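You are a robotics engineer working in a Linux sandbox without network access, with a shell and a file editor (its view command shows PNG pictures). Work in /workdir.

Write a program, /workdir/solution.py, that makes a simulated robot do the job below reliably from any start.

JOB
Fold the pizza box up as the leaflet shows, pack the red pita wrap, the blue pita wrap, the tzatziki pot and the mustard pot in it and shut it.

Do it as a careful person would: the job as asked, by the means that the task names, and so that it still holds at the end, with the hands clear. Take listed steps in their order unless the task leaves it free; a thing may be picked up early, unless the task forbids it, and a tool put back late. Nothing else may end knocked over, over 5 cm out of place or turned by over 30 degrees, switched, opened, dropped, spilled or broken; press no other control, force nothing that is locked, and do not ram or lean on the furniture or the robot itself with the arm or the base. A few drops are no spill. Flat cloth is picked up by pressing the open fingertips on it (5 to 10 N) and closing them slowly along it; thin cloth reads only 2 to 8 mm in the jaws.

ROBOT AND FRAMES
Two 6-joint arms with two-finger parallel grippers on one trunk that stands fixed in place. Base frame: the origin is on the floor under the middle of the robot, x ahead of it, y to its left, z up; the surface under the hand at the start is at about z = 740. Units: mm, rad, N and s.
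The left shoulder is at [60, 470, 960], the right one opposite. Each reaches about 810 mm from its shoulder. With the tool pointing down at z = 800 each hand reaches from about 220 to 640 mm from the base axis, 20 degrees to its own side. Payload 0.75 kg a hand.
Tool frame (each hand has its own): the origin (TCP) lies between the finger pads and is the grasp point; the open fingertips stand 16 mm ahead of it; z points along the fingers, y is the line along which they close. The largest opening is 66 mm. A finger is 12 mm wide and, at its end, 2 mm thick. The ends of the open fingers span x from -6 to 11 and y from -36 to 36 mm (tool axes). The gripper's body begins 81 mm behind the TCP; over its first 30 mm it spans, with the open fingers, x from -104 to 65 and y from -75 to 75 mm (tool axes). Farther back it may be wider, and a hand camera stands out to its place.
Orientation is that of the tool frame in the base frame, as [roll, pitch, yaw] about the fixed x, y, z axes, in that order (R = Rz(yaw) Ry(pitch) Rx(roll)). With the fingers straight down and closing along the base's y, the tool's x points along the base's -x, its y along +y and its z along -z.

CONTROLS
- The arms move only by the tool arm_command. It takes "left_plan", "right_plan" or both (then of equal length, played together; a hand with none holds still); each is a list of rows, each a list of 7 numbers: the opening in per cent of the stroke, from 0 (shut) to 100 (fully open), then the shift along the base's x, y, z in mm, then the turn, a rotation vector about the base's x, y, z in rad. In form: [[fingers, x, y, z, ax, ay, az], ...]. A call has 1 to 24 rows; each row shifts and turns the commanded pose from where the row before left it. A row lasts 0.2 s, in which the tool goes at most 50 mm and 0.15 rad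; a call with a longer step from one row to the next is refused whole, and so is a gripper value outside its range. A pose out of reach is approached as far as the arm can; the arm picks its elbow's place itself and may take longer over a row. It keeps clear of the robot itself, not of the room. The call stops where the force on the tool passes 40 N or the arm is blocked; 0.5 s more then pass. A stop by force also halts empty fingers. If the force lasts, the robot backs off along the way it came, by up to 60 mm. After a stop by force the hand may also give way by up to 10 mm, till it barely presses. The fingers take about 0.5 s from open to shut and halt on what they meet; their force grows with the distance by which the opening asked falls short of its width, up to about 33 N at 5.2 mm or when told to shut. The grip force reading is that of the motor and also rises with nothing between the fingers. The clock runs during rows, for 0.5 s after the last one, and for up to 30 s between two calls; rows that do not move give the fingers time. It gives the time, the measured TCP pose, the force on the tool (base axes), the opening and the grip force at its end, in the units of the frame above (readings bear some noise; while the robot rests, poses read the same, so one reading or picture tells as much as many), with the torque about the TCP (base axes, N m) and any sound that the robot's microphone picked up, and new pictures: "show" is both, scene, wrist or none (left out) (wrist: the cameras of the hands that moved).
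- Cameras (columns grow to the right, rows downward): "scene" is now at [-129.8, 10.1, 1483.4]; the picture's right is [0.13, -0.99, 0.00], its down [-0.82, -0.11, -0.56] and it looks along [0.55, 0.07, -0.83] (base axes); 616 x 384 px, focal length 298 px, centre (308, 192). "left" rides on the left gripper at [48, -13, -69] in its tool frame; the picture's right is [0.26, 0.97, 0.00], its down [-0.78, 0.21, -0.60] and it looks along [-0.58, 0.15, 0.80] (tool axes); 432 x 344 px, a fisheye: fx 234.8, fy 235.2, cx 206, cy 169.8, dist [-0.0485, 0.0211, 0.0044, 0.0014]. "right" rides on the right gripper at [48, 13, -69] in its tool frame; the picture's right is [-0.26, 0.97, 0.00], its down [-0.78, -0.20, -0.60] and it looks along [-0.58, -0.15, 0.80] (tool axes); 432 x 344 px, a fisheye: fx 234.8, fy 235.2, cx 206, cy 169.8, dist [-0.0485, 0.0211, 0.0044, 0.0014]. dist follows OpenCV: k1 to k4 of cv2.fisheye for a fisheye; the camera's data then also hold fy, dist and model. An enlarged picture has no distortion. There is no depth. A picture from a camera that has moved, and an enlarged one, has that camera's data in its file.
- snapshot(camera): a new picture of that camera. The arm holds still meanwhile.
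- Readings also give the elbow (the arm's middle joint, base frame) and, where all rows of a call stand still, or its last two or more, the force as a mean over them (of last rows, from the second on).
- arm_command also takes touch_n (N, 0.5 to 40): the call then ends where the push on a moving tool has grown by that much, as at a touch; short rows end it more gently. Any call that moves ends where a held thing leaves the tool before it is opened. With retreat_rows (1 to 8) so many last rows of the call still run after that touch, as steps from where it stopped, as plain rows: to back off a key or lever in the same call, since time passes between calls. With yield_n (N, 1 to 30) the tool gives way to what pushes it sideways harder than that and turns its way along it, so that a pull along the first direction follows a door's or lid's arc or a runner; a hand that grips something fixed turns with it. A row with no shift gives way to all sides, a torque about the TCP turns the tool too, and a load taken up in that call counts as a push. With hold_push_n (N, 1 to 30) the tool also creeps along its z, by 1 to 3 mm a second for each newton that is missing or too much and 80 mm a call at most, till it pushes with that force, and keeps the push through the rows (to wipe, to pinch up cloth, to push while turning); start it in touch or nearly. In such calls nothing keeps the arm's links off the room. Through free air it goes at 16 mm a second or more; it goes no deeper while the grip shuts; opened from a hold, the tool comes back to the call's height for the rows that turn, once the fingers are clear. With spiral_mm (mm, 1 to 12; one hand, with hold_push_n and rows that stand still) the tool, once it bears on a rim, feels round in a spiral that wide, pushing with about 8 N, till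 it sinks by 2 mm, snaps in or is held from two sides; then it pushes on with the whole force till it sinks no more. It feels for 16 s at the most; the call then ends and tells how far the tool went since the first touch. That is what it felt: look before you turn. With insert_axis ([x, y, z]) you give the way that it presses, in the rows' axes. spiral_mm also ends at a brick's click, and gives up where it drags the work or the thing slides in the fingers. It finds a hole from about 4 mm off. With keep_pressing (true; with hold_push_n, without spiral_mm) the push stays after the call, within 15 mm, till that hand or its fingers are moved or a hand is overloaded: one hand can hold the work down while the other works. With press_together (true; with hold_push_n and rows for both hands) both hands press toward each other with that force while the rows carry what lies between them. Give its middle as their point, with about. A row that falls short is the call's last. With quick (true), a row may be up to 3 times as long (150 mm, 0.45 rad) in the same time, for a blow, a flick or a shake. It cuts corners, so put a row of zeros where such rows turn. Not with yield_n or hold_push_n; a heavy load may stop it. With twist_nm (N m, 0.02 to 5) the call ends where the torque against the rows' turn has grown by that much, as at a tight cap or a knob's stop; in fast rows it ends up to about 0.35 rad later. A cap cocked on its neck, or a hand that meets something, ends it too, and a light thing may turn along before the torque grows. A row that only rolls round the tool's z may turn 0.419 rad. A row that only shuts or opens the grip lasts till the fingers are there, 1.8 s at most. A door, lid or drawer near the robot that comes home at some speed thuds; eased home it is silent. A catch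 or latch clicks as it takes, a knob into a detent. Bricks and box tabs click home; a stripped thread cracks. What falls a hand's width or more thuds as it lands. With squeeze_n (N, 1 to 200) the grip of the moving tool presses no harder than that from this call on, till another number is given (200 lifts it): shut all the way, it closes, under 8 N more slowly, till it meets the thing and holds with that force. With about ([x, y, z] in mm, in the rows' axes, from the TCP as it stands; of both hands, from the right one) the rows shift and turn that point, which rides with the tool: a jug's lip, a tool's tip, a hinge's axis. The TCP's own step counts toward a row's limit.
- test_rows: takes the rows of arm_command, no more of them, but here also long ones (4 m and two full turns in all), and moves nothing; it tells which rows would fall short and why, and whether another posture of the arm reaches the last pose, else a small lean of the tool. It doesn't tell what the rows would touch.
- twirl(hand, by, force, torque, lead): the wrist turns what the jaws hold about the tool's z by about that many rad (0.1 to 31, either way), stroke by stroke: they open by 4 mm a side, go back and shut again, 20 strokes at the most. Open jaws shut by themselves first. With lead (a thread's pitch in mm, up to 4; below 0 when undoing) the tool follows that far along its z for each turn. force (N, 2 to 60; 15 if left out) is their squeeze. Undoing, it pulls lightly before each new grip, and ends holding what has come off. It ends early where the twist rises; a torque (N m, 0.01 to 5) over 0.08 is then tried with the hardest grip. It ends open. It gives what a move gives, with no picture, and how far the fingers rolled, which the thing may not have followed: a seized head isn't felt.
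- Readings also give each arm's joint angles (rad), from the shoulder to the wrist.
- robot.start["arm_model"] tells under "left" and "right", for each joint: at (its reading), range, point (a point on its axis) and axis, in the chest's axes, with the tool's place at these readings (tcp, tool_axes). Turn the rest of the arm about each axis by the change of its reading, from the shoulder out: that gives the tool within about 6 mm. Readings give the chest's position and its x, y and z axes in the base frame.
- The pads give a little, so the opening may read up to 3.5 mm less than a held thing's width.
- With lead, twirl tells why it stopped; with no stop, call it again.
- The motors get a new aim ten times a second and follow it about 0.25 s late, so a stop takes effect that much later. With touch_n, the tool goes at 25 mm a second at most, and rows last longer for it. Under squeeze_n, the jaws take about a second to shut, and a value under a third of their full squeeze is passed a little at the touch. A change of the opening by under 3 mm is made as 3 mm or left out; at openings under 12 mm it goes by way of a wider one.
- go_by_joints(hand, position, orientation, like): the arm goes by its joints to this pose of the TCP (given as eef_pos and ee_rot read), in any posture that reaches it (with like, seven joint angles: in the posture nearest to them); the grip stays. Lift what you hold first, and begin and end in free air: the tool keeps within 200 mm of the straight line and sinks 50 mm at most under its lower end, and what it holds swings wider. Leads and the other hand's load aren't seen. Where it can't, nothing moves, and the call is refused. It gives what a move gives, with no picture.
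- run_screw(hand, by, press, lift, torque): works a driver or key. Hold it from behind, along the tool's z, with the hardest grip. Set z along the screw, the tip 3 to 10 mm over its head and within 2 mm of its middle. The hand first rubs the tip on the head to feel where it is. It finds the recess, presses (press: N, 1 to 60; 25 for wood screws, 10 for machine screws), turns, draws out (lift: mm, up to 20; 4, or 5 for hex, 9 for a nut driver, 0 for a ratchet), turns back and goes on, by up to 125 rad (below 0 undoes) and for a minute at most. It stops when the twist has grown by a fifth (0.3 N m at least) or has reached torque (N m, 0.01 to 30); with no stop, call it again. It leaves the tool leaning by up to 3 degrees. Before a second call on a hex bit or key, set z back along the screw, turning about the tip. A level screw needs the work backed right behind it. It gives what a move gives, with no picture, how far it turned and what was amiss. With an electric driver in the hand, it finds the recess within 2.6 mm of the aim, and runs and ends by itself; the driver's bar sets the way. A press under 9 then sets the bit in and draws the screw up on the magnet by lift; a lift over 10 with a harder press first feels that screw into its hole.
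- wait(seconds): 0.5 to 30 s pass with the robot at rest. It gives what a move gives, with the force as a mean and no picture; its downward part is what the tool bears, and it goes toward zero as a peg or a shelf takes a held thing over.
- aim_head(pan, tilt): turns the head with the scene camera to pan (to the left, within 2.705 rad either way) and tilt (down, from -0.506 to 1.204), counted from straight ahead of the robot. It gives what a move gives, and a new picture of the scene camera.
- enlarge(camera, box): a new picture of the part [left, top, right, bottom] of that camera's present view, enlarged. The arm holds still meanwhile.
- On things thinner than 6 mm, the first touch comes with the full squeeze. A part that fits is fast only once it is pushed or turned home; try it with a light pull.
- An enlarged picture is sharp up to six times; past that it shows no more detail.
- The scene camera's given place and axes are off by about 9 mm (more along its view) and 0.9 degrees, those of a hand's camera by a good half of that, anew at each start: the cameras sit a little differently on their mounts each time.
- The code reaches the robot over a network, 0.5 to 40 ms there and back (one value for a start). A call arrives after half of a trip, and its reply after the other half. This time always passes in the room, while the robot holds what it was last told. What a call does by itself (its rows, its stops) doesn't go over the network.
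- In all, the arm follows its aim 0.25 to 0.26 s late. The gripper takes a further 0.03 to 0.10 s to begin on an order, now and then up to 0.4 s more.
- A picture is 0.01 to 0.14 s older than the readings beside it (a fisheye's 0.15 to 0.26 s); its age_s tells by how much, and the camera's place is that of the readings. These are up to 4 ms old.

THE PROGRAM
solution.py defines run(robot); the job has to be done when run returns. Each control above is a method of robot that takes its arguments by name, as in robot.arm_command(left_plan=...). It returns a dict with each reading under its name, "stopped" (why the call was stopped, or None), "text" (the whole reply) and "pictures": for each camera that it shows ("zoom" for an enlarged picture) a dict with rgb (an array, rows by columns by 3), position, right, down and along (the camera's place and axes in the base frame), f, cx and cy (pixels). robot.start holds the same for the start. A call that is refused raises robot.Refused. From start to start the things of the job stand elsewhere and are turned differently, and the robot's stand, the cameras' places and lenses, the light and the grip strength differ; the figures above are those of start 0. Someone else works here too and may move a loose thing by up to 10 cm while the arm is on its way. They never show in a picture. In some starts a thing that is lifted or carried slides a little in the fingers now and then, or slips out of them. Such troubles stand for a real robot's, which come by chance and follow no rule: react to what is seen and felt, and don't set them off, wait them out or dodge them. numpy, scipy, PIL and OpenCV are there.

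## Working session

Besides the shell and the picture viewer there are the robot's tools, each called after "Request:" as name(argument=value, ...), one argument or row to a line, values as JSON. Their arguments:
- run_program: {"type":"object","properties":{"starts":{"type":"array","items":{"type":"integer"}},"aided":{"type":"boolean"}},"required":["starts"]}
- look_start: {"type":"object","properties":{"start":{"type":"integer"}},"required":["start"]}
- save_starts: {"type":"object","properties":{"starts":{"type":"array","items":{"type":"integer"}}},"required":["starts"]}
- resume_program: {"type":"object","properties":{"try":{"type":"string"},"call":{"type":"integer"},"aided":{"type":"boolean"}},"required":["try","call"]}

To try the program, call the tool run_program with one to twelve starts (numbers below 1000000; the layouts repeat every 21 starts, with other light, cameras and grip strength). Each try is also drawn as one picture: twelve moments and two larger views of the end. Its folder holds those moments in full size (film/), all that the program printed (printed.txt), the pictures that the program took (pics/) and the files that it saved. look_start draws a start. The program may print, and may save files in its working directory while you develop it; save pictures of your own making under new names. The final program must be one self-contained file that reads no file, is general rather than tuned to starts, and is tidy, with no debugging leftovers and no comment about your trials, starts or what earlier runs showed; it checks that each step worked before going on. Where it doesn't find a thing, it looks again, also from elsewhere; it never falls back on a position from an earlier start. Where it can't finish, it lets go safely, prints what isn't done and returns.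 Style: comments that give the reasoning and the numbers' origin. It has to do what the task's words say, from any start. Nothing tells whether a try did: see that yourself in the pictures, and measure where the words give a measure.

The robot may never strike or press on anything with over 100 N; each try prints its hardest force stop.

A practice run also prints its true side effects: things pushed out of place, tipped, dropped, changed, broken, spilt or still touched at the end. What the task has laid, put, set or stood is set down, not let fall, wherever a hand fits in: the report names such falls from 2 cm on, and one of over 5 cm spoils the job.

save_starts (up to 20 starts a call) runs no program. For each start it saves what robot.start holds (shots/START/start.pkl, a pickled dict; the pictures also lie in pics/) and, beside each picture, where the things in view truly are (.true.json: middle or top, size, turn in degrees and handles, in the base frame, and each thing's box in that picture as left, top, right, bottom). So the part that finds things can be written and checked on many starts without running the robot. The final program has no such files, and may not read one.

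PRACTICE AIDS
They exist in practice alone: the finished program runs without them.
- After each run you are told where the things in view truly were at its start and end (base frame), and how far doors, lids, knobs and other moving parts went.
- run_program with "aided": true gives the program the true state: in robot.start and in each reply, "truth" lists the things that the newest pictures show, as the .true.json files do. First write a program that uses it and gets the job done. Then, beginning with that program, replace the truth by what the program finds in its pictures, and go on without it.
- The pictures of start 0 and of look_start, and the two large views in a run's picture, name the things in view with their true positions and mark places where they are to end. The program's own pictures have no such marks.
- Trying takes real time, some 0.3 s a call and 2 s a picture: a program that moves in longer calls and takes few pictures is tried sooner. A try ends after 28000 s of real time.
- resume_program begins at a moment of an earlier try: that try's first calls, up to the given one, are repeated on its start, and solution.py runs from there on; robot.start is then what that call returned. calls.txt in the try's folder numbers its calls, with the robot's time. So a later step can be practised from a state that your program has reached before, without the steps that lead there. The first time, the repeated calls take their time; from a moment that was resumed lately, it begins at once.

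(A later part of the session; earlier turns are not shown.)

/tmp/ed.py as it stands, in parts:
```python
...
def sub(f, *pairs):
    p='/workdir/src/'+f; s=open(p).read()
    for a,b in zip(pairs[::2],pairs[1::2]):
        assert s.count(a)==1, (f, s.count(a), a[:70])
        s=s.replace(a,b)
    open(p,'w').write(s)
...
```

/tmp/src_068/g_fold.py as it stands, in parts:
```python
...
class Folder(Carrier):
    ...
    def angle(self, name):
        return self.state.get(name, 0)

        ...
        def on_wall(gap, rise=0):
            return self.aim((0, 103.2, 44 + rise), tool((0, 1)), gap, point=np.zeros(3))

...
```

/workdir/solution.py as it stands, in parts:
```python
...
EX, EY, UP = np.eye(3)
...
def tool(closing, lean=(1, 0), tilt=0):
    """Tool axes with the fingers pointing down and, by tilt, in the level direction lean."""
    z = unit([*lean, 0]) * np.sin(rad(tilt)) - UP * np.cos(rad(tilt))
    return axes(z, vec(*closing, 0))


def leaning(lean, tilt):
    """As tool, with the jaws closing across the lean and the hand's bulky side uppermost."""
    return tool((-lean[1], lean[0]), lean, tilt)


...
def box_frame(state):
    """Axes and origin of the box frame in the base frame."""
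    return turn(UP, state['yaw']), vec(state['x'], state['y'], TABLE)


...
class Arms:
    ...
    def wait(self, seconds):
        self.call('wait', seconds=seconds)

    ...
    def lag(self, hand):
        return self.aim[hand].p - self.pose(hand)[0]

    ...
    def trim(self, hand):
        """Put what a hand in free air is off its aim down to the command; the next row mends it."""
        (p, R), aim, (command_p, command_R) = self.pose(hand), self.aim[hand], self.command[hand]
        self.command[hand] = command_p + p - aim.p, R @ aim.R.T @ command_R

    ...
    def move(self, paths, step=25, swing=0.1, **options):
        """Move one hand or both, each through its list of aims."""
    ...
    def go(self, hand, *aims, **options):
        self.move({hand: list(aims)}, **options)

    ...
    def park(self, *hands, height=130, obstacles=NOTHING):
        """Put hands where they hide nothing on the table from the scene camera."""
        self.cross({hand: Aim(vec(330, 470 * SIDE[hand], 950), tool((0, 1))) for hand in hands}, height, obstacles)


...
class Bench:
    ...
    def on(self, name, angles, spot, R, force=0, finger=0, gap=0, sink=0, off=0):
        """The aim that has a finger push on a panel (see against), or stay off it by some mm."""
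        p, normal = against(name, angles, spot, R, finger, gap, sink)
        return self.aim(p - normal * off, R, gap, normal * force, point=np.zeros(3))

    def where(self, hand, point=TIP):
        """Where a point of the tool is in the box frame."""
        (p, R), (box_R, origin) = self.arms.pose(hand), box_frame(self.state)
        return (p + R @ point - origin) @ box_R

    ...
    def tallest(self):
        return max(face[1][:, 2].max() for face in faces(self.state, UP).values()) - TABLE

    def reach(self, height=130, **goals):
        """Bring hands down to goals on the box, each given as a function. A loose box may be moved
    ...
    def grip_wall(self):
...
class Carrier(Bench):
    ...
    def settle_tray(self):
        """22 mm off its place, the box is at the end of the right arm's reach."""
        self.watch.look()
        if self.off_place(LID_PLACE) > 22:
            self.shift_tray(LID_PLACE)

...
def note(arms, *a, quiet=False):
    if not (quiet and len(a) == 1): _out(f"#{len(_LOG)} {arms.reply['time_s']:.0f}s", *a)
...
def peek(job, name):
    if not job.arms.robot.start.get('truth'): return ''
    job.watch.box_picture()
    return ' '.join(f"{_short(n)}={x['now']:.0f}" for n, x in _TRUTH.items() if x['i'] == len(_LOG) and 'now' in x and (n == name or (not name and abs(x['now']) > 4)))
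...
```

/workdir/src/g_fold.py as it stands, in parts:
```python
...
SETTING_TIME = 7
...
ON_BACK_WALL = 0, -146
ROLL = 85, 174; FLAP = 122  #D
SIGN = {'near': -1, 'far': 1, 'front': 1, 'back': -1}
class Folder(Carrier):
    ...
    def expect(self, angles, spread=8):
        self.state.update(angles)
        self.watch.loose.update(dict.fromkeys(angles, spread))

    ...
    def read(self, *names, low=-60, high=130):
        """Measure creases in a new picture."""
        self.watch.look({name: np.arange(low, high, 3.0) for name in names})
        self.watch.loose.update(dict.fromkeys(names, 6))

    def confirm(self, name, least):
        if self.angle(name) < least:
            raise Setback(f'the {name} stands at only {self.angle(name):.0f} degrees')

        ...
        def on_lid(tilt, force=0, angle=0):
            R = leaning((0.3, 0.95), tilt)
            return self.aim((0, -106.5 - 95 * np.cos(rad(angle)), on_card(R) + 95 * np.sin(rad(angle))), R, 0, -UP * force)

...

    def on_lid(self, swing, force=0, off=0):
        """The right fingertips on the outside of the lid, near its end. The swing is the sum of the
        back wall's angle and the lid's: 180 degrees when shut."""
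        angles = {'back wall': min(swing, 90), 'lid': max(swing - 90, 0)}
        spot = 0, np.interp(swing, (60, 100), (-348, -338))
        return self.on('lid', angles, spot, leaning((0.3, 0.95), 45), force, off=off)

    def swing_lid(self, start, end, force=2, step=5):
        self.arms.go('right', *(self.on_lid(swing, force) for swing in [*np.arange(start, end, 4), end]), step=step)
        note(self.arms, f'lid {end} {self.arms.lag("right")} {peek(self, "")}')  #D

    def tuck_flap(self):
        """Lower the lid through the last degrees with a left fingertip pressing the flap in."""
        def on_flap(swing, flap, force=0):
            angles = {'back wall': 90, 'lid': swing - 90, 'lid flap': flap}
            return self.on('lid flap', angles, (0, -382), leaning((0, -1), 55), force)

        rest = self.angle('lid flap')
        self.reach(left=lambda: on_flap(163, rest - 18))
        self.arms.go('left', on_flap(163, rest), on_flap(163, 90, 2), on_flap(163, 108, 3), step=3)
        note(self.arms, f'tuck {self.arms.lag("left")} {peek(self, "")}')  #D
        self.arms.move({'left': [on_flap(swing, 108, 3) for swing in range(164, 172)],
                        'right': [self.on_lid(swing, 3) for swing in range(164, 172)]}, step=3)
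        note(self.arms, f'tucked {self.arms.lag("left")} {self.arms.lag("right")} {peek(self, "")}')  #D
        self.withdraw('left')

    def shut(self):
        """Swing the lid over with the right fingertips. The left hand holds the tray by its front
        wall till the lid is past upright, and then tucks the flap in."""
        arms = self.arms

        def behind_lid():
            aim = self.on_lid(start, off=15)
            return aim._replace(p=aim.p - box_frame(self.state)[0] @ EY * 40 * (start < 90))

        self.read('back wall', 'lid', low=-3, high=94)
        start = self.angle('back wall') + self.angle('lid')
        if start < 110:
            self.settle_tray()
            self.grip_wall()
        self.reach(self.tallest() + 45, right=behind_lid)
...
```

```bash
cd /workdir && cat src/c_arms.py src/e_bench.py src/h_run.py src/z_debug.py
```

```text
# ------------------------------------------------------------------------------ moving

class Setback(Exception):
    """A step went wrong in a way that another attempt may mend."""


class Stuck(Exception):
    """The job cannot be finished."""


# Where a hand is truly to be, its opening, and the force with which it is to push (a vector
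# in the base frame). None keeps what was asked before.
Aim = namedtuple('Aim', 'p R gap push', defaults=(None,) * 4)
NO_PUSH, NOTHING = np.zeros(3), np.zeros((0, 3))

# The joints as measured by loading them: stiffness in N m/rad, sag under the arm's own weight
# in rad per metre of lever, and the dead band of their friction.
STIFFNESS = vec(190, 230, 200, 75, 200, 20)
SAG = rad(vec(0, 3.1, 0.8, 1.9, 4.5, 0))
DEAD_BAND = rad(vec(0.15, 0.42, 0.35, 0.2, 0.28, 0.1))
SHOULDER_DEAD_BAND = rad(1.475)     # more of it per metre of lever


class Arms:
    """Takes the hands to true poses. The rows of arm_command are relative to a command that the
    soft joints never quite reach, so that command is kept track of here and is set ahead of
    the aim by the sag, the friction and the give under the force wanted."""

    def __init__(self, robot, state):
        self.robot, self.state, self.reply = robot, state, robot.start
        self.clicks = 0
        if RESUME: self.aim = {}; return  #D
        self.aim, self.command, self.play = {}, {}, {}
        for hand in SIDE:
            self.aim[hand] = Aim(gap=min(self.gap(hand), STROKE))
            self.start_over(hand)
            self.command[hand] = self.command_for(hand, inverse(hand, *self.pose(hand)), NO_PUSH)

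    def call(self, control, **arguments):
        try:
            reply = getattr(self.robot, control)(**arguments)
        except self.robot.Refused as refusal:
            raise Setback(f'{control} was refused: {refusal}')
        if 'left_eef_pos' in reply:
            self.reply = reply
        self.clicks += str(reply.get('heard')).count('click')
        record(self, control, arguments, reply)  #D
        return reply

    def wait(self, seconds):
        self.call('wait', seconds=seconds)

    def gap(self, hand):
        return self.reply[hand + '_finger_gap']

    def pose(self, hand):
        """True pose of the TCP."""
        return forward(hand, inverse(hand, *read_pose(self.reply, hand)) + values(self.state, OFFSET[hand]))

    def lag(self, hand):
        return self.aim[hand].p - self.pose(hand)[0]

    def start_over(self, hand):
        """After a stop, the robot's command is where the hand stands."""
        self.aim[hand] = Aim(*self.pose(hand), self.aim[hand].gap, NO_PUSH)
        self.command[hand], self.play[hand] = read_pose(self.reply, hand), np.zeros(6)

    def trim(self, hand):
        """Put what a hand in free air is off its aim down to the command; the next row mends it."""
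        (p, R), aim, (command_p, command_R) = self.pose(hand), self.aim[hand], self.command[hand]
        self.command[hand] = command_p + p - aim.p, R @ aim.R.T @ command_R

    def command_for(self, hand, q, push):
        J, R = forward(hand, q, jacobian=True), forward(hand, q)[1]
        # The weight is taken to act 110 mm behind the TCP.
        lever = -(J[2] - 110 * np.cross(J[3:].T, R[:, 2])[:, 2]) / 1000
        band = DEAD_BAND + SHOULDER_DEAD_BAND * lever[1] * np.eye(6)[1]
        give = J[:3].T @ push / 1000 / STIFFNESS
        return forward(hand, q + give - SAG * lever + band * self.play[hand] - values(self.state, OFFSET[hand]))

    def rows_to(self, hand, goal, count):
        """Rows that take a hand in a straight line from its aim to the goal."""
        start, rows = self.aim[hand], []
        swing, q = rotvec(goal.R @ start.R.T), inverse(hand, start.p, start.R)
        for k in np.arange(1, count + 1) / count:
            before, q = q, inverse(hand, start.p + k * (goal.p - start.p), rot(k * swing) @ start.R)
            if q is None or before is None or (q < JOINT_MIN).any() or (q > JOINT_MAX).any() or norm(q - before) > 1.5:
                raise Setback(f'the {hand} hand cannot reach {goal.p.round()}')
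            push = start.push + k * (goal.push - start.push)
            # A joint sticks on the side it last came from; under load it creeps off it.
            self.play[hand] = np.clip((q - before) / rad(0.04) if push.any()
                                      else self.play[hand] + (q - before) / rad(0.1), -1, 1)
            (p0, R0), (p1, R1) = self.command[hand], self.command_for(hand, q, push)
            self.command[hand] = p1, R1
            rows.append(np.r_[100 * goal.gap / STROKE, p1 - p0, rotvec(R1 @ R0.T)])
        self.aim[hand] = goal
        return rows

    def plan(self, paths, step, swing):
        """Rows for each hand along its path of aims, at most step mm and swing rad a row."""
        rows = {hand: [] for hand in paths}
        for i in range(max(map(len, paths.values()))):
            goals, count = {}, 1
            for hand, path in paths.items():
                now = self.aim[hand]
                goal = Aim(*(old if new is None else new for old, new in zip(now, path[min(i, len(path) - 1)])))
                goals[hand] = goal._replace(gap=np.clip(goal.gap, 0, STROKE))
                needed = max(norm(goal.p - now.p) / step, norm(rotvec(goal.R @ now.R.T)) / swing,
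                             norm(goal.push - now.push) / 6)
                count = max(count, int(np.ceil(needed - 1e-6)))
            for hand in paths:
                rows[hand] += self.rows_to(hand, goals[hand], count)
        # The corrections may have lengthened a row beyond the limit of 50 mm and 0.15 rad.
        parts = np.max([[1 + int(max(norm(row[1:4]) / 49, norm(row[4:]) / 0.148)) for row in rows[hand]]
                        for hand in rows], 0)
        return {hand: [np.r_[row[0], row[1:] / n].tolist() for row, n in zip(rows[hand], parts) for _ in range(n)]
                for hand in rows}

    def move(self, paths, step=25, swing=0.1, **options):
        """Move one hand or both, each through its list of aims."""
        before = dict(self.aim), dict(self.command), dict(self.play)
        try:
            rows = self.plan(paths, step, swing)
        except Setback:
            self.aim, self.command, self.play = before
            raise
        for first in range(0, max(map(len, rows.values())), 24):
            plans = {hand + '_plan': rows[hand][first:first + 24] for hand in rows}
            reply = self.call('arm_command', **plans, **options)
            trouble = reply['stopped'] or ('out of reach' in reply['text'] and 'a pose was out of reach')
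            if trouble:
                for hand in SIDE if 'force on the tool' in trouble else paths:
                    self.start_over(hand)
                raise Setback(trouble)

    def go(self, hand, *aims, **options):
        self.move({hand: list(aims)}, **options)

    def lift(self, hand, by):
        self.go(hand, Aim(push=NO_PUSH), Aim(self.aim[hand].p + UP * by), step=12)

    def cross(self, goals, height, obstacles=NOTHING):
        """Rise to the height over the table and go straight to above the goals. The hand turns as
        its joints allow, not the shortest way. It keeps 50 mm above the obstacles' points within
        130 mm, which is room for a leaning hand with a wrap in it."""
        def raised(p):
            near = obstacles[norm(obstacles[:, :2] - p[:2], axis=1) < 130]
            return vec(*p[:2], max(p[2], TABLE + height, *near[:, 2] + 50))

        paths = {}
        for hand, goal in goals.items():
            now = self.aim[hand]
            a, b = raised(now.p), raised(goal.p)
            # An arm that is stretched draws in as it rises.
            inward = unit((SHOULDER[hand] - a) * (1, 1, 0))
            a = next((a + inward * d for d in range(0, 101, 10) if slack(hand, a + inward * d, now.R) > -0.03), a)
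            qa, qb = inverse(hand, a, now.R), inverse(hand, b, goal.R)
            if qa is None or qb is None:
                raise Setback(f'the {hand} hand cannot pass that high')
            count = 1 + int(max(np.abs(qb - qa).max() / 0.12, norm(b - a) / 35))
            paths[hand] = [Aim(a, push=NO_PUSH)] + [Aim(raised(a + k * (b - a)), forward(hand, qa + k * (qb - qa))[1], goal.gap)
                                                    for k in np.arange(1, count + 1) / count]
        self.move(paths, step=42, swing=0.14)

    def descend(self, goals):
        """Come straight down to the goals, mending the error twice on the way."""
        self.move({hand: [Aim(goal.p + UP * dz, goal.R, goal.gap) for dz in (30, 26, 20, 15)]
                   for hand, goal in goals.items()}, step=42, swing=0.14)
        for hand in goals:
            self.trim(hand)
        self.move({hand: [goal._replace(push=NO_PUSH)] for hand, goal in goals.items()}, step=4)
        note(self, 'landed', *[(h, self.lag(h)) for h in goals if norm(self.lag(h)) > 2.5], quiet=True)  #D
        for hand in goals:
            self.trim(hand)

    def park(self, *hands, height=130, obstacles=NOTHING):
        """Put hands where they hide nothing on the table from the scene camera."""
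        self.cross({hand: Aim(vec(330, 470 * SIDE[hand], 950), tool((0, 1))) for hand in hands}, height, obstacles)


# ------------------------------------------------------------------------------ touching the box

def finger_points(finger, gap):
    """Points along the edges of one finger (1 or -1, its side along the tool's y) or of the shut
    pair (0), in tool axes. A finger is a wedge that widens from its tip."""
    back = np.arange(0, 60, 1.5)
    thick = 2 + 0.39 * back
    ys = (finger * gap / 2 + 0 * thick, finger * (gap / 2 + thick)) if finger else (-thick, thick)
    return np.vstack([np.c_[2 + a * (5 + 0.3 * back), y, 16 - back] for a in (-1, 0, 1) for y in ys])


def against(name, angles, spot, R, finger=0, gap=0, sink=0):
    """Where in the box frame the TCP is when a finger touches a panel's outer face, its tip over
    a spot of the flat blank, and the way that it then pushes. With sink, the spot is on the
    free edge and the finger bears on that edge, its tip so much lower."""
    panel_R, panel_t = placed(name, angles)
    points, normal = finger_points(finger, gap) @ R.T, panel_R[:, 2]
    target = panel_R @ vec(*spot, 0) + panel_t
    p = target - R @ (TIP + EY * finger * gap / 2)
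    if sink:
        p = p + R[:, 2] * min(sink, (p + points)[:, 2].min() - 3) / -R[2, 2]
        level, offsets = unit(normal * (1, 1, 0)), points + p - target
        p = p - level * (offsets[np.abs(offsets[:, 2]) < 2] @ level).max()
    flat, corners = (points + p - panel_t) @ panel_R, PANELS[name].corners
    over = ((flat[:, :2] > corners.min(0) - 0.1) & (flat[:, :2] < corners.max(0) + 0.1)).all(1)
    depth = flat[over, 2].max() if over.any() else 0
    return p - normal * (max(depth, 0) if sink else depth), normal


def on_card(R):
    """Height of the shut fingertips' middle when their lowest corner stands on flat card."""
    return CARD + 5 * abs(R[2, 0]) + 2 * abs(R[2, 1])


# Where the box's floor is to lie, and from which Y to which that matters.
Place = namedtuple('Place', 'x y ends')
# Where the box's floor lies while its tray is folded and while its lid is: there both arms
# reach all that they must with their wrists off the platform and off the leaflet.
TRAY_PLACE, LID_PLACE = Place(405, 146, (150, -150)), Place(413, 80, (100, -300))


class Bench:
    """What all steps share: poses in the box's frame, holding and dragging it, trying again."""

    def __init__(self, robot):
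        self.state = {'x': 400.0, 'y': 100.0, 'yaw': 0.0}   # about the table's middle, till it is seen
        self.arms = Arms(robot, self.state)
        self.watch = Watch(self.arms)
        self.held_at = None     # where the right hand pins the box to the table

    def aim(self, p, R, gap=0, push=NO_PUSH, point=TIP):
        """The aim that puts a point of the tool at p. All is given in the box frame."""
        box_R, origin = box_frame(self.state)
        return Aim(origin + box_R @ (vec(p) - R @ point), box_R @ R, gap, box_R @ push)

    def on(self, name, angles, spot, R, force=0, finger=0, gap=0, sink=0, off=0):
        """The aim that has a finger push on a panel (see against), or stay off it by some mm."""
        p, normal = against(name, angles, spot, R, finger, gap, sink)
        return self.aim(p - normal * off, R, gap, normal * force, point=np.zeros(3))

    def where(self, hand, point=TIP):
        """Where a point of the tool is in the box frame."""
        (p, R), (box_R, origin) = self.arms.pose(hand), box_frame(self.state)
        return (p + R @ point - origin) @ box_R

    def angle(self, name):
        return self.state.get(name, 0)

    def tipped(self):
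        """Whether the tray stands on its back wall."""
        return self.angle('tipped') > 45

    def tallest(self):
        return max(face[1][:, 2].max() for face in faces(self.state, UP).values()) - TABLE

    def reach(self, height=130, **goals):
        """Bring hands down to goals on the box, each given as a function. A loose box may be moved
        while they are on their way, so it is looked at again before they come down."""
        first = {hand: goal() for hand, goal in goals.items()}
        self.arms.cross(first, height)
        if self.held_at is None:
            self.watch.look()
            if any(norm(goal().p - first[hand].p) > 15 for hand, goal in goals.items()):
                raise Setback('the box was moved')
        self.arms.descend({hand: goal() for hand, goal in goals.items()})

    def hold(self, spot, flipped=False):
        """Pin the box down with the right fingertips, leaning out of the left hand's way."""
        if self.held_at == spot:
            return
        self.let_go()
        R = leaning((0.3, 0.95), 32) @ turn(UP, 180) if flipped else leaning((0.3, 0.95), 35)
        self.reach(right=lambda: self.aim((*spot, 12), R))
        # 24 N is as hard as it can press without the joints' friction tripping the 40 N stop.
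        self.arms.go('right', *(self.aim((*spot, on_card(R)), R, 0, -UP * force) for force in (0, 24, 24)), step=6)
        self.held_at = spot
        self.watch.look()

    def let_go(self):
        if self.held_at not in (None, 'left'):
            self.held_at = None
            self.arms.lift('right', 30)

    def errand(self, spot, place):
        """How far, and which way, a spot of the box has to go for the box to lie square at a place."""
        R, origin = box_frame(self.state)
        return vec(place.x, place.y, TABLE) + spot - origin - R @ spot

    def off_place(self, place):
        return max(norm(self.errand(EY * y, place)) for y in place.ends)

    def drag(self, place):
        """Slide the box to a place, a fingertip on its floor and one on its lid. The pads grip the
        card little better than the card grips the table and so slip, which the camera makes up for."""
        arms, spots = self.arms, {'left': [(0, 30), (0, -20)], 'right': [(30, -250), (0, -320), (70, -220)]}

        def at(spot, R, dz):
            return self.aim((*spot, on_card(R) + dz), box_frame(self.state)[0].T @ R)

        def ease(hand, spot, R):
            low, way = at(spot, R, 0).p, self.errand(vec(*spot, 0), place)
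            free = min(min(slack(hand, p, R), surroundings(p, R)[0] / 100)
                       for p in (low, low + 120 * UP, low + 1.25 * way, low + way + 120 * UP))
            # A finger that leans into its way digs in.
            return min(free, 0.12) - 0.15 * max(R[:, 2] @ unit(way), 0) + 0.1 * -R[2, 2]

        tools = {hand: [leaning((ahead, -0.8 * SIDE[hand]), tilt) for tilt in (0, 10, 20, 30) for ahead in (0.6, 0)]
                 for hand in SIDE}
        touch = {hand: max(product(spots[hand], tools[hand]), key=lambda entry: ease(hand, *entry)) for hand in SIDE}
        self.reach(left=lambda: at(*touch['left'], 10), right=lambda: at(*touch['right'], 10))
        arms.move({hand: [at(*touch[hand], -1), Aim(push=-11 * UP), Aim()] for hand in SIDE}, step=4)
        for hand in SIDE:
            arms.aim[hand] = arms.aim[hand]._replace(p=arms.pose(hand)[0])
        note(arms, 'drag', *[(self.where(h), touch[h][1][:, 2]) for h in SIDE])  #D
        for _ in range(9):
            ways = {hand: self.errand(self.where(hand) * (1, 1, 0), place) for hand in SIDE}
            longest = max(map(norm, ways.values()))
            share = 45 / max(longest, 45)
            if longest < 5 or any(slack(hand, arms.aim[hand].p + share * way, arms.aim[hand].R) < -0.05
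                                  or norm(self.where(hand)[:2] - touch[hand][0]) > 40 for hand, way in ways.items()):
                break
            # Short legs keep the tips near their arcs while the box turns. Each also pushes
            # along its way with what the table's friction takes.
            arms.move({hand: [Aim(push=6 * way / longest - 11 * UP), Aim(arms.aim[hand].p + share * way), Aim()]
                       for hand, way in ways.items()}, step=7)
            note(arms, ' leg', *[(ways[h][:2], arms.lag(h), vec(arms.reply[h + '_wrist_force'])) for h in SIDE])  #D
            self.state.update(zip(('x', 'y', 'yaw'), (1 - 0.8 * share) * values(self.state, ('x', 'y', 'yaw'))
                                  + 0.8 * share * vec(place.x, place.y, 0)))
            self.watch.look()
        arms.move({hand: [Aim(arms.pose(hand)[0] + UP * dz, push=NO_PUSH) for dz in (2, 30)] for hand in SIDE}, step=12)
        arms.park(*SIDE)
        self.watch.look()

    def on_wall(self, gap, rise=0):
        """The left fingers either side of the folded tray's front wall."""
        return self.aim((0, 103.2, 38 + rise), tool((0, 1)), gap, point=np.zeros(3))

    def grip_wall(self):
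        self.reach(left=lambda: self.on_wall(30, 36))
        self.arms.go('left', self.on_wall(30), step=6)
        self.arms.go('left', *[self.on_wall(0)] * 6, squeeze_n=25)
        self.held_at = 'left'
        note(self.arms, f'wall grip {self.arms.gap("left")}')  #D
        # The doubled wall reads 8 or 9 mm.
        if not 5 < self.arms.gap('left') < 14:
            raise Setback('the front wall is not in the hand')
        self.watch.look()

    def release_wall(self):
        arms = self.arms
        arms.go('left', *[Aim(gap=30, push=NO_PUSH)] * 3, Aim(arms.aim['left'].p + 46 * UP), step=10, squeeze_n=200)
        self.held_at = None
        arms.park('left')

    def shift_tray(self, place):
        """Slide the folded box to a place by its front wall."""
        self.grip_wall()
        self.state.update(x=place.x, y=place.y, yaw=0.0)
        self.arms.go('left', self.on_wall(0), Aim(), step=5, swing=0.02)
        self.release_wall()
        self.watch.look()

    def withdraw(self, *hands):
        """Let go, draw the fingers back along themselves and park."""
        if ('left' if self.held_at == 'left' else 'right') in hands:
            self.held_at = None
        for hand in hands:
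            aim = self.arms.aim[hand]
            if aim.p[2] < TABLE + 120 or aim.push.any():
                opening = [Aim(gap=self.arms.gap(hand) + 12)] * 3 * bool(self.arms.gap(hand) > aim.gap + 2)
                self.arms.go(hand, Aim(push=NO_PUSH), *opening, Aim(aim.p - aim.R[:, 2] * 70), step=10, squeeze_n=200)
        self.arms.park(*hands, height=130 if self.tipped() else max(130, self.tallest() + 45))

    def recover(self):
        self.withdraw(*SIDE)

    def insist(self, what, step, *arguments, tries=4):
        """Do a step, which checks its own result, again till it has worked."""
        for attempt in range(tries):
            try:
                if attempt:
                    self.recover()
                note(self.arms, '==', what); mark(self, what)  #D
                return step(*arguments)
            except Setback as setback:
                print(f'{what}: {setback}')
                note(self.arms, 'SETBACK', what, str(setback)[:200])  #D
        raise Stuck(what)


def steps(job):
    """The job in order: what each step does, the step and its arguments."""
    sides = 'near', 'far'
    return [('look the blank over', job.look_around),
            ('make room', job.move_to, TRAY_PLACE),
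            *((f'lift the {side} side', job.pry_side, side) for side in sides),
            *((f'fold the {side} side', job.fold_side, side) for side in sides),
            *((f'fold the {side} {end} ear', job.fold_ear, side, end) for end in ('front', 'back') for side in sides),
            ('raise the front wall', job.raise_front),
            ('roll the front wall over', job.roll_front),
            ('latch the tabs', job.latch),
            ('fold the back wall', job.tip_up),
            *((f'lift the {name}', job.raise_edge, name) for name in ('lid flap', 'far wing', 'near wing')),
            *((f'fold the {side} wing', job.fold_wing, side) for side in ('far', 'near')),
            ('fold the lid flap', job.fold_flap),
            ('lower the tray', job.lower_tray),
            *((f'pack the {name}', job.pack, name) for name in THINGS),
            ('shut the lid', job.shut)]


def run(robot):
    job = Folder(robot)
    job = resumed(job)  #D
    todo = steps(job)
    todo = rest(todo)  #D
    try:
        while todo:
            job.insist(*todo[0])
            todo.pop(0)
    except Stuck:
        job.let_go_safely()
        print('Not done:', ', '.join(step[0] for step in todo))
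    finally:  #D
        dump()  #D


import pickle as _pickle
np.set_printoptions(precision=1, suppress=True, linewidth=200)
_LOG, _TRUTH = [], {}
def _short(n): return ''.join(w[0] for w in n.split()[:-1]).upper() + n.split()[-1]
def _out(*a):
    with open('out.txt', 'a') as f: f.write(' '.join(f'{x:.1f}' if isinstance(x, float) else str(x) for x in a) + '\n')
def record(arms, control, arguments, reply):
    slim = {k: v for k, v in reply.items() if k != 'text'}
    _LOG.append(dict(name=control, kw=arguments, r=slim, t=arms.reply['time_s'], aim={h: tuple(a) for h, a in arms.aim.items()}, state=dict(arms.state)))
    for x in reply.get('truth') or []:
        n = x['name'].replace('pizza box ', '').replace('left', 'far').replace('right', 'near').replace('lid wing', 'wing')
        _TRUTH[n] = dict(x, i=len(_LOG))
    if reply.get('heard'): note(arms, 'HEARD', reply['heard'])
    if reply.get('stopped'): note(arms, 'STOP', reply['stopped'][:150])
def note(arms, *a, quiet=False):
    if not (quiet and len(a) == 1): _out(f"#{len(_LOG)} {arms.reply['time_s']:.0f}s", *a)
def report(watch, share, creases):
    s = watch.state; b = _TRUTH.get('pizza box'); fresh = {n: x for n, x in _TRUTH.items() if x['i'] == len(_LOG)}
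    e = vec(s['x'] - b['centre'][0], s['y'] - b['centre'][1], s['yaw'] - b['yaw'] % 360 + 180) if 'pizza box' in fresh and b['tilt'] < 5 else ''
    t = lambda n: f"/{fresh[n]['now']:.0f}" if n in fresh else ''
    note(watch.arms, ' look' + '!' * bool(creases), vec(s['x'], s['y'], s['yaw']), f'q={share:.2f}', e,
         *[f"{_short(n)}={s.get(n, 0):.0f}{t(n)}" for n in CREASES + ['tipped'] if n in creases or (n in fresh and abs(fresh[n]['now'] - s.get(n, 0) - s.get('tipped', 0) * (n == 'back wall')) > 9)])
def dump(): _pickle.dump(_LOG, open('log.pkl', 'wb'))
def truth_of(name, place):
    t = _TRUTH.get(name)
    if not t or place is None: return ''
    return f"err {place[:2] - t['centre'][:2]} {(place[2] - t['yaw']) % 180 - 90 if 'wrap' in name else 0:.0f} z={t['centre'][2]} tilt={t['tilt']}"
def angles(arms, tag=''):
    note(arms, ' ', tag, *[f"{_short(n)}={x['now']:.0f}" for n, x in _TRUTH.items() if x['i'] == len(_LOG) and abs(x.get('now', 0)) > 4])
def peek(job, name):
    if not job.arms.robot.start.get('truth'): return ''
    job.watch.box_picture()
    return ' '.join(f"{_short(n)}={x['now']:.0f}" for n, x in _TRUTH.items() if x['i'] == len(_LOG) and 'now' in x and (n == name or (not name and abs(x['now']) > 4)))
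def wrist_check(job, hand):
    s, (q,) = fit([job.watch.from_hand(hand)], job.state, {'x': 4, 'y': 4, 'yaw': 0.5}, (25, 16, 10, 6, 4))
    return f"wrist={values(s, ('x', 'y', 'yaw')) - values(job.state, ('x', 'y', 'yaw'))} q={q:.1f}"
RESUME, UNTIL, FROM, _MARKS, _AT = None, None, None, {}, {}
def mark(job, what):
    robot, job.arms.robot = job.arms.robot, None
    reply, job.arms.reply = job.arms.reply, {k: v for k, v in job.arms.reply.items() if k != 'pictures'}
    scene = job.watch.scene; job.watch.scene = None
    if scene: _MARKS['scene'] = scene.data
    if what in [s[0] for s in steps(job)]: _AT['step'] = what
    _MARKS[len(_LOG)] = _pickle.dumps(_plain((_AT['step'], what, {k: v for k, v in vars(job).items() if k not in ('arms', 'watch')}, vars(job.arms), {k: v for k, v in vars(job.watch).items() if k != 'arms'})))
    job.arms.robot, job.arms.reply, job.watch.scene = robot, reply, scene
    if what not in [s[0] for s in steps(job)]: note(job.arms, 'MARK', what)
    _pickle.dump(_MARKS, open('marks.pkl', 'wb'))
def _plain(x):
    if isinstance(x, Aim): return ('AIM', *x)
    if isinstance(x, dict): return {k: _plain(v) for k, v in x.items()}
    if isinstance(x, tuple): return tuple(_plain(v) for v in x)
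    return x
def _typed(x):
    if isinstance(x, tuple) and len(x) == 5 and isinstance(x[0], str) and x[0] == 'AIM': return Aim(*x[1:])
    if isinstance(x, dict): return {k: _typed(v) for k, v in x.items()}
    if isinstance(x, tuple): return tuple(_typed(v) for v in x)
    return x
def resumed(job):
    if RESUME:
        folder, n = RESUME; M = _pickle.load(open(f'/workdir/runs/{folder}/marks.pkl', 'rb')); robot = job.arms.robot
        _AT['step'], _AT['what'], a, b, c = _typed(_pickle.loads(M[n]))
        vars(job).update(a); vars(job.arms).update(b); vars(job.watch).update(c)
        job.arms.robot = robot; job.arms.state = job.watch.state = job.state; job.watch.scene = Picture('scene', M['scene'])
        _LOG.extend([None] * n)
        if FROM: _AT['step'] = _AT['what'] = FROM
    return job
def rest(todo):
    names = [s[0] for s in todo]
    todo = todo[names.index(_AT['step']) if RESUME else 0:names.index(UNTIL) + 1 if UNTIL else None]
    if RESUME and _AT['what'] != _AT['step']: todo[0] = (todo[0][0], getattr(todo[0][1].__self__, _AT['what']))
    return todo
```

```bash
cd /workdir && cat src/d_watch.py src/f_carry.py
```

```text
# ------------------------------------------------------------------------------ watching

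class Watch:
    """Keeps the state up to date with the cameras."""

    def __init__(self, arms):
        self.arms, self.state = arms, arms.state
        self.loose = {}     # for each crease that may have moved, by about how much
        self.scene = self.white = None
        self.hand_white = {}

    def aim_head(self, pan, tilt):
        self.scene = Picture('scene', self.arms.call('aim_head', pan=pan, tilt=tilt)['pictures']['scene'])
        self.white = table_white(self.scene, self.state)

    def enlarged(self, points, margin):
        """A picture of the part of the scene that holds the points, with a margin in mm."""
        around = vec(points)[:, None] + margin * vec([1, 1, 0], [1, -1, 0], [-1, 1, 0], [-1, -1, 0])
        uv = self.scene.project(around.reshape(-1, 3), self.scene.pose(self.state))
        size = self.scene.size
        half = size / 2 * np.clip((np.ptp(uv, axis=0) / size).max(), 1 / 6, 1)     # sharp up to six times
        middle = np.clip((uv.min(0) + uv.max(0)) / 2, half, size - half)
        reply = self.arms.call('enlarge', camera='scene', box=[int(v) for v in (*(middle - half), *(middle + half))])
        return Picture('scene', reply['pictures']['zoom']).balance(self.white)

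    def from_hand(self, hand):
        picture = Picture(hand, self.arms.call('snapshot', camera=hand)['pictures'][hand], self.arms.reply)
        return picture.balance(self.hand_white[hand]) if hand in self.hand_white else picture

    def table(self):
        return self.enlarged([(x, y, TABLE) for x in (200, 760) for y in (-560, 660)], 0)

    def box_picture(self):
        return self.enlarged(np.vstack([face[1] for face in faces(self.state, UP).values()]), 35)

    def follow(self, picture, creases=()):
        """Fit the box to a picture, after reading off the creases named, each from its candidate
        angles. Keeps the result, and says so, only if most of the outline fits."""
        spread = {'x': 8, 'y': 8, 'yaw': 2, **self.loose}
        state, (share,) = fit([picture], self.state, spread, (16, 10, 6, 4, 3, 3))
        if creases:
            for name in 2 * list(creases):
                state[name] = crease_angle(picture, state, name, creases[name])
            state, (share,) = fit([picture], state, spread, (10, 6, 4, 3, 3))
        if share > 0.55:
            self.state.update(state)
        report(self, share, creases)  #D
        return share > 0.55

    def look(self, creases=(), yaws=range(-40, 41, 4)):
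        """Bring the box's place up to date. If it is not where it was, search the whole table."""
        if not self.follow(self.box_picture(), creases):
            self.state.update(search_box(self.table(), self.state, [self.state['yaw'] + yaw for yaw in yaws]))
            if not self.follow(self.box_picture(), creases):
                raise Setback('the box is not to be seen as expected')

    def survey_poses(self, hand, count=14):
        """Poses over the hand's part of the table, leaning and rolled every way so that each
        joint's offset shows, from which its camera sees much of the blank's outline."""
        start = self.arms.robot.start
        camera = Picture(hand, start['pictures'][hand], start)
        outline = np.vstack([points for name, (_, points, _) in faces(self.state, UP).items()
                             if name.endswith(('side', 'ear', 'wing', 'flap', 'inner wall'))])
        draw, poses = np.random.default_rng(0).uniform, []
        for roll in np.linspace(-110, 110, count):
            best = (0,)
            for _ in range(60):
                p = vec(draw(290, 540), draw(-20, 330) if hand == 'left' else draw(-300, 60), TABLE + draw(90, 190))
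                out = unit((p - SHOULDER[hand]) * (1, 1, 0))
                across = np.cross(UP, out)
                R = axes(out * draw(-0.1, 0.8) + across * draw(-0.5, 0.5) - UP, across) @ turn(UP, roll)
                if min(slack(hand, p + UP * dz, R) for dz in (0, 40)) > 0.1 and min(surroundings(p, R)) > 0:
                    camera.joints = inverse(hand, p, R)
                    uv = camera.project(outline, camera.pose({}))
                    # The fingers hide most of the picture's lower half.
                    best = max(best, (draw(0.6, 1) * (camera.shows(uv, 15) & (uv[:, 1] < 200)).sum(), p, R),
                               key=lambda entry: entry[0])
            if best[0]:
                poses.append(Aim(*best[1:], STROKE))
        return poses

    def survey(self):
        """Calibrate cameras and arms on the flat blank. It has to lie still meanwhile."""
        self.state.update(search_box(self.table(), self.state, range(-180, 180, 4)))
        arms, scene, views = self.arms, [self.box_picture()], []
        self.state.update(fit(scene, self.state, {'x': 10, 'y': 10, 'yaw': 3}, (25, 16, 10))[0])
        for hand in SIDE:
            pictures = []
            for pose in self.survey_poses(hand):
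                arms.cross({hand: pose}, 130)
                arms.go(hand, pose, Aim(), Aim())
                pictures.append(self.from_hand(hand))
            arms.park(hand)
            self.hand_white[hand] = hand_white(pictures, self.state)
            views += [picture.balance(self.hand_white[hand]) for picture in pictures]
        scene.append(self.box_picture())
        state, shares = calibrate(scene, views, self.state)
        note(arms, 'survey', vec(shares).round(1), *[deg(values(state, OFFSET[h])) for h in SIDE])  #D
        if min(shares[:2]) < 0.6 or np.percentile(shares[2:], 25) < 0.5:
            raise Setback('the pictures of the blank do not agree')
        self.state.update(state)
        for hand in SIDE:
            arms.aim[hand] = Aim(*arms.pose(hand), *arms.aim[hand][2:])


# ------------------------------------------------------------------------------ carrying

# The gripper's body, its camera bracket and the wrist as boxes in tool axes: low and high corners.
HAND_BOXES = vec([(-30, -75, -100), (-112, -25, -138), (-32, -32, -230)], [(30, 75, -60), (65, 25, -66), (32, 32, -100)])


def hand_clearance(aim, points):
    """About how near the hand, with its two wedge-shaped fingers, comes to any of the points."""
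    local = (points - aim.p) @ aim.R
    body = np.maximum(HAND_BOXES[0] - local[:, None], local[:, None] - HAND_BOXES[1]).max(2).min(1)
    x, y, back = np.abs(local[:, 0] - 2), np.abs(local[:, 1]) - aim.gap / 2, 16 - local[:, 2]
    fingers = np.max([x - 5 - 0.3 * back, -y, y - 2 - 0.39 * back, -back, back - 76], 0)
    return max(np.minimum(body, fingers).min(initial=50), 0)


def whole(name):
    """Points all over a thing, its bread included."""
    return np.vstack([WRAP * (k, 1, 1) for k in (1, 0.5, -0.5, -1)])[::3] if THINGS[name].shape is WRAP else POT[::2]


# Where each thing goes in the box, as (X, Y, yaw): on the side that its hand reaches best, with
# 25 mm to the walls for the fingers and, later, for the wings and the flap.
SPOTS = {'red pita wrap': (53, 0, 90), 'blue pita wrap': (-53, -2, 90),
         'tzatziki pot': (0, 40, 0), 'mustard pot': (0, -48, 0)}


CARRYING_HEIGHT = 62     # of the TCP: low, so that a thing that slips out falls little

# A way to carry a thing: the hand, its lean, and the heading of its jaws at either end.
Grip = namedtuple('Grip', 'score hand lean taking putting')


def opening(roll):
    """Rolled jaws open less, so that the lower finger need not go below the table."""
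    return 56 if roll else STROKE


def grip_at(place, heading, lean, gap, rise=0):
    """The aim for a thing at a place. The hand leans by (tilt, roll): about the line along which
    the jaws close, and about the thing's length. The lower fingertip stays off the table."""
    R = turn(UP, heading) @ turn(EY, lean[1]) @ tool((1, 0), (0, 1), lean[0])
    back = max(4, (16 * -R[2, 2] + 30 * abs(R[2, 1]) - 15.5) / -R[2, 2])
    return Aim(vec(*place[:2], TABLE + 17 + rise) - back * R[:, 2], R, gap)


class Carrier(Bench):
    """Finds the wraps and pots and carries them."""

    def __init__(self, robot):
        super().__init__(robot)
        self.places = {}        # (x, y, yaw) of each thing
        self.carried = None     # the thing, the hand, and the aim at which it can be put down

    def find(self, name, overview):
        """Find a thing in a picture of the whole table, then look at it closely."""
        near = spot_thing(overview, self.state, name)
        if near is None:
            raise Setback(f'the {name} is not to be seen')
        place, share = fit_thing(self.watch.enlarged([(*near, TABLE + 20)], 110), self.state, name, near)
        note(self.arms, ' find', name, place, float(share), truth_of(name, place))  #D
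        self.places[name] = place if place is not None else vec(*near, 0)

    def obstacles(self, but):
        points = [face[1][face[1][:, 2] > TABLE + 5] for face in faces(self.state, UP).values()]
        return np.vstack(points + [put_at(whole(name), place) for name, place in self.places.items() if name != but])

    def plan_grip(self, name, start, target):
        """How best to take a thing at one place and set it down at another: the hand as upright as the arm
        allows, with room all round. None if there is no way."""
        wrap, obstacles = THINGS[name].shape is WRAP, self.obstacles(name)

        def best(hand, lean, place, gap, least_room):
            options = []
            for heading in place[2] + (vec(90, 270) if wrap else np.arange(0, 360, 15)):
                aim = grip_at(place, heading, lean, gap)
                free = min(slack(hand, vec(*aim.p[:2], z), aim.R) for z in (aim.p[2], TABLE + 105))
                platform, leaflet = surroundings(aim.p, aim.R)
                room = hand_clearance(aim, obstacles) if free > 0.05 and platform > 0 else -1
                if room >= least_room:
                    ease = 400 * min(free, 0.1) + 10 * min(free, 0.5) + 8 * min(room, 6) + min(room, 25)
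                    options.append((ease + min(leaflet, 0), heading))
            return max(options, default=None)

        plans = []
        for hand, tilt, roll in product(SIDE, range(-45, 46, 5), range(-20, 21, 5) if wrap else [0]):
            take = best(hand, (tilt, roll), start, opening(roll), 0)
            put = take and best(hand, (tilt, roll), target, 48 if wrap else 58, 1.5)
            if put:
                plans.append(Grip(take[0] + put[0] - abs(tilt) - 8 * abs(roll), hand, (tilt, roll), take[1], put[1]))
        return max(plans, default=None)

    def take(self, name, target):
        """Pick a thing up in a grip that suits the target, and give that grip."""
        arms, wrap = self.arms, THINGS[name].shape is WRAP
        for _ in range(3):
            planned_for, grip = self.places[name], self.plan_grip(name, self.places[name], target)
            if grip is None:
                raise Setback(f'no hand can carry the {name} there')
            # From just above it, the hand's own camera tells best where it is now.
            hand, gap = grip.hand, opening(grip.lean[1])
            hover = grip_at(planned_for, grip.taking, grip.lean, gap, 60)
            arms.cross({hand: hover}, 100, self.obstacles(name))
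            arms.go(hand, hover, Aim(), Aim())
            place, share = fit_thing(self.watch.from_hand(hand), self.state, name, planned_for)
            note(arms, ' wrist', name, hand, grip.lean, float(grip.score), place if place is None else place - planned_for, float(share), truth_of(name, place))  #D
            if place is None or share < 0.3:
                raise Setback(f'the {name} is not under the hand')
            self.places[name] = place
            twist = (place[2] - planned_for[2] + 90) % 180 - 90 if wrap else 0
            if norm(place[:2] - planned_for[:2]) < 18 and abs(twist) < 12:
                break
        else:
            raise Setback(f'the {name} does not stay where it was seen')
        down = grip_at(place, grip.taking + twist, grip.lean, gap)
        arms.descend({hand: down._replace(p=down.p + UP * 24)})
        arms.go(hand, down, step=6)
        self.carried = name, hand, down
        # Bread keeps a dent from 7 N on, and the pots are thin-walled.
        arms.go(hand, *[Aim(gap=0)] * 9, squeeze_n=4 if wrap else 6)
        arms.lift(hand, 25)
        self.check_grip(name, hand)
        return grip

    def check_grip(self, name, hand):
        """A wrap reads 39 mm in the jaws and a pot 49."""
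        note(self.arms, ' grip', self.arms.gap(hand), self.arms.lag(hand))  #D
        if not 30 < self.arms.gap(hand) < 58:
            self.carried = None
            raise Setback(f'the {name} is not in the hand')

    def carry(self, name, target, floor):
        """Carry a thing to target(), a place on the table (floor 0) or on the box's floor."""
        arms, planned_for = self.arms, target()
        grip = self.take(name, planned_for)
        hand = grip.hand
        arms.cross({hand: grip_at(planned_for, grip.putting, grip.lean, 0)}, CARRYING_HEIGHT, self.obstacles(name))
        self.check_grip(name, hand)
        if floor:
            self.watch.look()
        place = target()
        down = grip_at(place, grip.putting + place[2] - planned_for[2], grip.lean, 0, floor)
        arms.go(hand, down._replace(p=vec(*down.p[:2], arms.aim[hand].p[2])))
        arms.descend({hand: down._replace(p=down.p + UP * 40)})
        self.check_grip(name, hand)
        self.carried = name, hand, down
        self.set_down()
        self.places[name] = place
        arms.park(hand, height=85, obstacles=self.obstacles(None))

    def set_down(self):
        """Put what a hand holds down where it was last safe to, and open the jaws just clear of it."""
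        (name, hand, down), arms = self.carried, self.arms
        if norm((down.p - arms.aim[hand].p)[:2]) > 20:
            arms.cross({hand: down._replace(gap=0)}, CARRYING_HEIGHT, self.obstacles(name))
        arms.go(hand, down._replace(gap=0), step=8)
        arms.go(hand, *[Aim(gap=arms.gap(hand) + 9)] * 3, Aim(down.p + UP * 60), step=10, squeeze_n=200)
        self.carried = None

    def recover(self):
        if self.carried and self.arms.gap(self.carried[1]) > 25:
            self.set_down()
        self.carried = None
        super().recover()

    def work_space(self, places):
        """Map of what the box sweeps on its way to the places, and of what the hands need there."""
        now, outlines = values(self.state, ('x', 'y', 'yaw')), []
        for share in np.linspace(0, 1, 8):
            pose = (1 - share) * now + share * vec(*places[0][:2], 0)
            outlines += [put_at(RIMS[name][0], pose) for name in PANELS]
        for place in places:
            # The fingers pry from outside each edge, and the hand lies low before the front wall.
            for half_width, back, front in ((170, -415, 230), (55, 0, 340)):
                corners = vec((-half_width, back, 0), (half_width, back, 0), (half_width, front, 0), (-half_width, front, 0))
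                outlines.append(put_at(corners, (*place[:2], 0)))
        return filled([to_cells(points) for points in outlines], MAP_SIZE)

    def set_aside(self, name, overview, free, onward=None):
        """Move a thing to the nearest bare table in easy reach, from where it can go to the place
        onward. free tells, as a map, how far it is to what has to stay clear."""
        others = filled([cv2.convexHull(to_cells(put_at(whole(other), place)).astype(np.float32))[:, 0]
                         for other, place in self.places.items() if other != name], MAP_SIZE)
        room = np.min([free - 25, distances(table_top(overview, self.state)) - 25, distances(1 - others) - 35], 0)
        x, y, _ = self.places[name]
        targets = product(range(290, 590, 20), range(-500, 601, 15), (0, 45, 90, 135) if THINGS[name].shape is WRAP else [0])
        targets = [t for t in sorted(targets, key=lambda t: np.hypot(t[0] - x, t[1] - y)) if least(room, name, t) > 0]
        target = next((vec(t) for t in targets[:60:4] if self.plan_grip(name, self.places[name], t)
                       and (onward is None or self.plan_grip(name, t, onward))), None)
        if target is None:
            raise Setback(f'there is no room for the {name}')
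        note(self.arms, 'aside', name, self.places[name], target)  #D
        self.carry(name, lambda: target, 0)

    def clear_way(self, places):
        """Move the things that lie where the box is to be worked on."""
        overview = self.watch.table()
        for name in THINGS:
            self.find(name, overview)
        free = distances(1 - self.work_space(places))
        for name in THINGS:
            if least(free, name, self.places[name]) < 12:
                self.set_aside(name, overview, free)

    def spot_in_box(self, name):
        R, origin = box_frame(self.state)
        x, y, yaw = SPOTS[name]
        return vec(*(origin + R @ (x, y, 0))[:2], yaw + self.state['yaw'])

    def in_box(self, name):
        R, origin = box_frame(self.state)
        return np.abs((vec(*self.places[name][:2], TABLE) - origin) @ R).max() < 80

    def settle_tray(self):
        """22 mm off its place, the box is at the end of the right arm's reach."""
        self.watch.look()
        if self.off_place(LID_PLACE) > 22:
            self.shift_tray(LID_PLACE)

    def pack(self, name):
        self.settle_tray()
        overview = self.watch.table()
        self.find(name, overview)
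        if not self.in_box(name):
            spot = self.spot_in_box(name)
            if not self.plan_grip(name, self.places[name], spot):
                # It lies so awkwardly that it takes a second grip.
                self.set_aside(name, overview, distances(1 - self.work_space([LID_PLACE])), spot)
            self.carry(name, lambda: self.spot_in_box(name), CARD)
            self.watch.look()
            self.find(name, self.watch.table())
        if not self.in_box(name):
            raise Setback(f'the {name} is not in the box')
```

```bash
cd /workdir && cat dev/mk.sh dev/ed.py dev/o.sh && python3 - <<'E'
exec(open('/workdir/dev/ed.py').read())
f='g_fold.py'
import os
src=open('/workdir/src/'+f).read()
i=src.index("    def on_lid(self, swing, force=0, off=0):")
new='''    def on_lid(self, swing, force=0, off=0):
        """The right fingertips on the outside of the lid. The swing is the sum of the back wall's
        angle and the lid's: 180 degrees when shut."""
        angles = {'back wall': min(swing, 90), 'lid': max(swing - 90, 0)}
        spot = 0, np.interp(swing, (60, 100), (-348, SPOT))
        return self.on('lid', angles, spot, leaning((0.3, 0.95), 45), force, off=off)

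    def swing_lid(self, start, end, force=2, step=5):
        self.arms.go('right', *(self.on_lid(swing, force) for swing in [*np.arange(start, end, 4), end]), step=step)
        note(self.arms, f'lid {end} {self.arms.lag("right")} {peek(self, "")}')  #D

    def before_flap(self, y, z):
        """The shut left fingers, leaning so that the side of their wedge is an upright face."""
        return self.aim((0, y, z), tool((0, 1), (0, -1), 25))

    def tuck_flap(self):
        """Carry the flap's edge in along its arc, past the front wall, and lower it behind that."""
        arms = self.arms
        arms.go('left', self.before_flap(150, 95), self.before_flap(138, 92), step=8)
        arms.trim('left')
        arms.go('left', *(self.before_flap(y, z) for y, z in ((132, 88), (127, 78), (120, 69), (111, 61), (101, 57), (91, 57))), step=4)
        note(arms, f'tuck {arms.lag("left")} {peek(self, "")}')  #D
        arms.move({'left': [self.before_flap(y, 57) for y in (91, 91, 93, 96)],
                   'right': [self.on_lid(swing, 3) for swing in (165, 168, 170, 172)]}, step=3)
        note(arms, f'tucked {arms.lag("left")} {arms.lag("right")} {peek(self, "")}')  #D
        arms.go('left', self.before_flap(110, 62), self.before_flap(170, 90), step=10)
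        arms.park('left')

    def shut(self):
        """Swing the lid over with the right fingertips. The left hand holds the tray by its front
        wall till the lid is past upright, and then tucks the flap in."""
        arms = self.arms

        def behind_lid():
            aim = self.on_lid(start, off=15)
            return aim._replace(p=aim.p - box_frame(self.state)[0] @ EY * 40 * (start < 90))

        self.read('back wall', 'lid', low=-3, high=94)
        start = self.angle('back wall') + self.angle('lid')
        if start < 110:
            self.settle_tray()
            self.grip_wall()
        self.reach(self.tallest() + 45, right=behind_lid)
        arms.go('right', self.on_lid(start, off=15), step=8)
        if start < 110:
            self.swing_lid(start, 120, 1, 10)
            # It leaves low and outwards, since the flap now hangs over the hand.
            arms.go('left', *[self.on_wall(30)] * 3, self.on_wall(30, 38), self.before_flap(160, 70), step=10, squeeze_n=200)
        self.held_at = 'right'
        self.expect({'back wall': 80, 'lid': 60})
        self.swing_lid(min(max(start, 120), 162), 162)
        self.tuck_flap()
        self.swing_lid(172, 176)
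        self.swing_lid(176, 180, step=4)
        arms.go('right', *[self.on_lid(180, 6)] * 3, *[self.on_lid(180, 12)] * 3)
        note(arms, f'lid pressed {self.where("right")} {peek(self, "")}')  #D
        arms.wait(SETTING_TIME)
        arms.go('right', self.on_lid(180), self.on_lid(170), self.on_lid(160), step=3)
        note(arms, f'released {peek(self, "")}')  #D
        self.held_at = None
        arms.park('right', height=210)
        self.expect({'back wall': 90, 'lid': 90}, 2)
        arms.wait(10)
        self.read('lid', low=30, high=96)
        angles(arms, 'END')  #D
        arms.wait(30); note(arms, peek(self, ''))  #D
        self.confirm('lid', 0)
'''
src=src[:i]+new
src=src.replace("ROLL = 85, 174; FLAP = 122  #D","ROLL = 85, 174; FLAP = 122; SPOT = -320  #D")
open('/workdir/src/'+f,'w').write(src)
E
bash dev/mk.sh "RESUME=('070_start16',1005)"; python3 -c "import ast;ast.parse(open('solution.py').read())"
```

```text
#!/bin/bash
# development build: the source parts, the debug hooks and optional lines of python
cd /workdir/src; cat [a-h]_*.py z_debug.py > ../solution.py; for l in "$@"; do echo "$l" >> ../solution.py; done; python3 -m py_compile ../solution.py
import re
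def sub(f, *pairs):
    p='/workdir/src/'+f; s=open(p).read()
    for a,b in zip(pairs[::2],pairs[1::2]):
        assert s.count(a)==1, (f, s.count(a), a[:70])
        s=s.replace(a,b)
    open(p,'w').write(s)
def between(f,a,b,new):
    p='/workdir/src/'+f; s=open(p).read(); i=s.index(a); j=s.index(b,i) if b else len(s)
    open(p,'w').write(s[:i]+new+s[j:])
#!/bin/bash
# o.sh run start [grep pattern] [from] [to]
f=/workdir/runs/$(printf %03d $1)_start$2/out.txt
awk -v a=${4:-0} -v b=${5:-99999} '{n=substr($1,2)+0; if(n>=a && n<=b) print}' $f | grep -E -e "${3:-.}" | sed -E 's/ [0-9]+s / /; s/ +/ /g; s/\[ /[/g; s/ \]/]/g; s/\.( |\])/\1/g; s/ pita wrap| pot//g; s/array//g' | cut -c1-210
```

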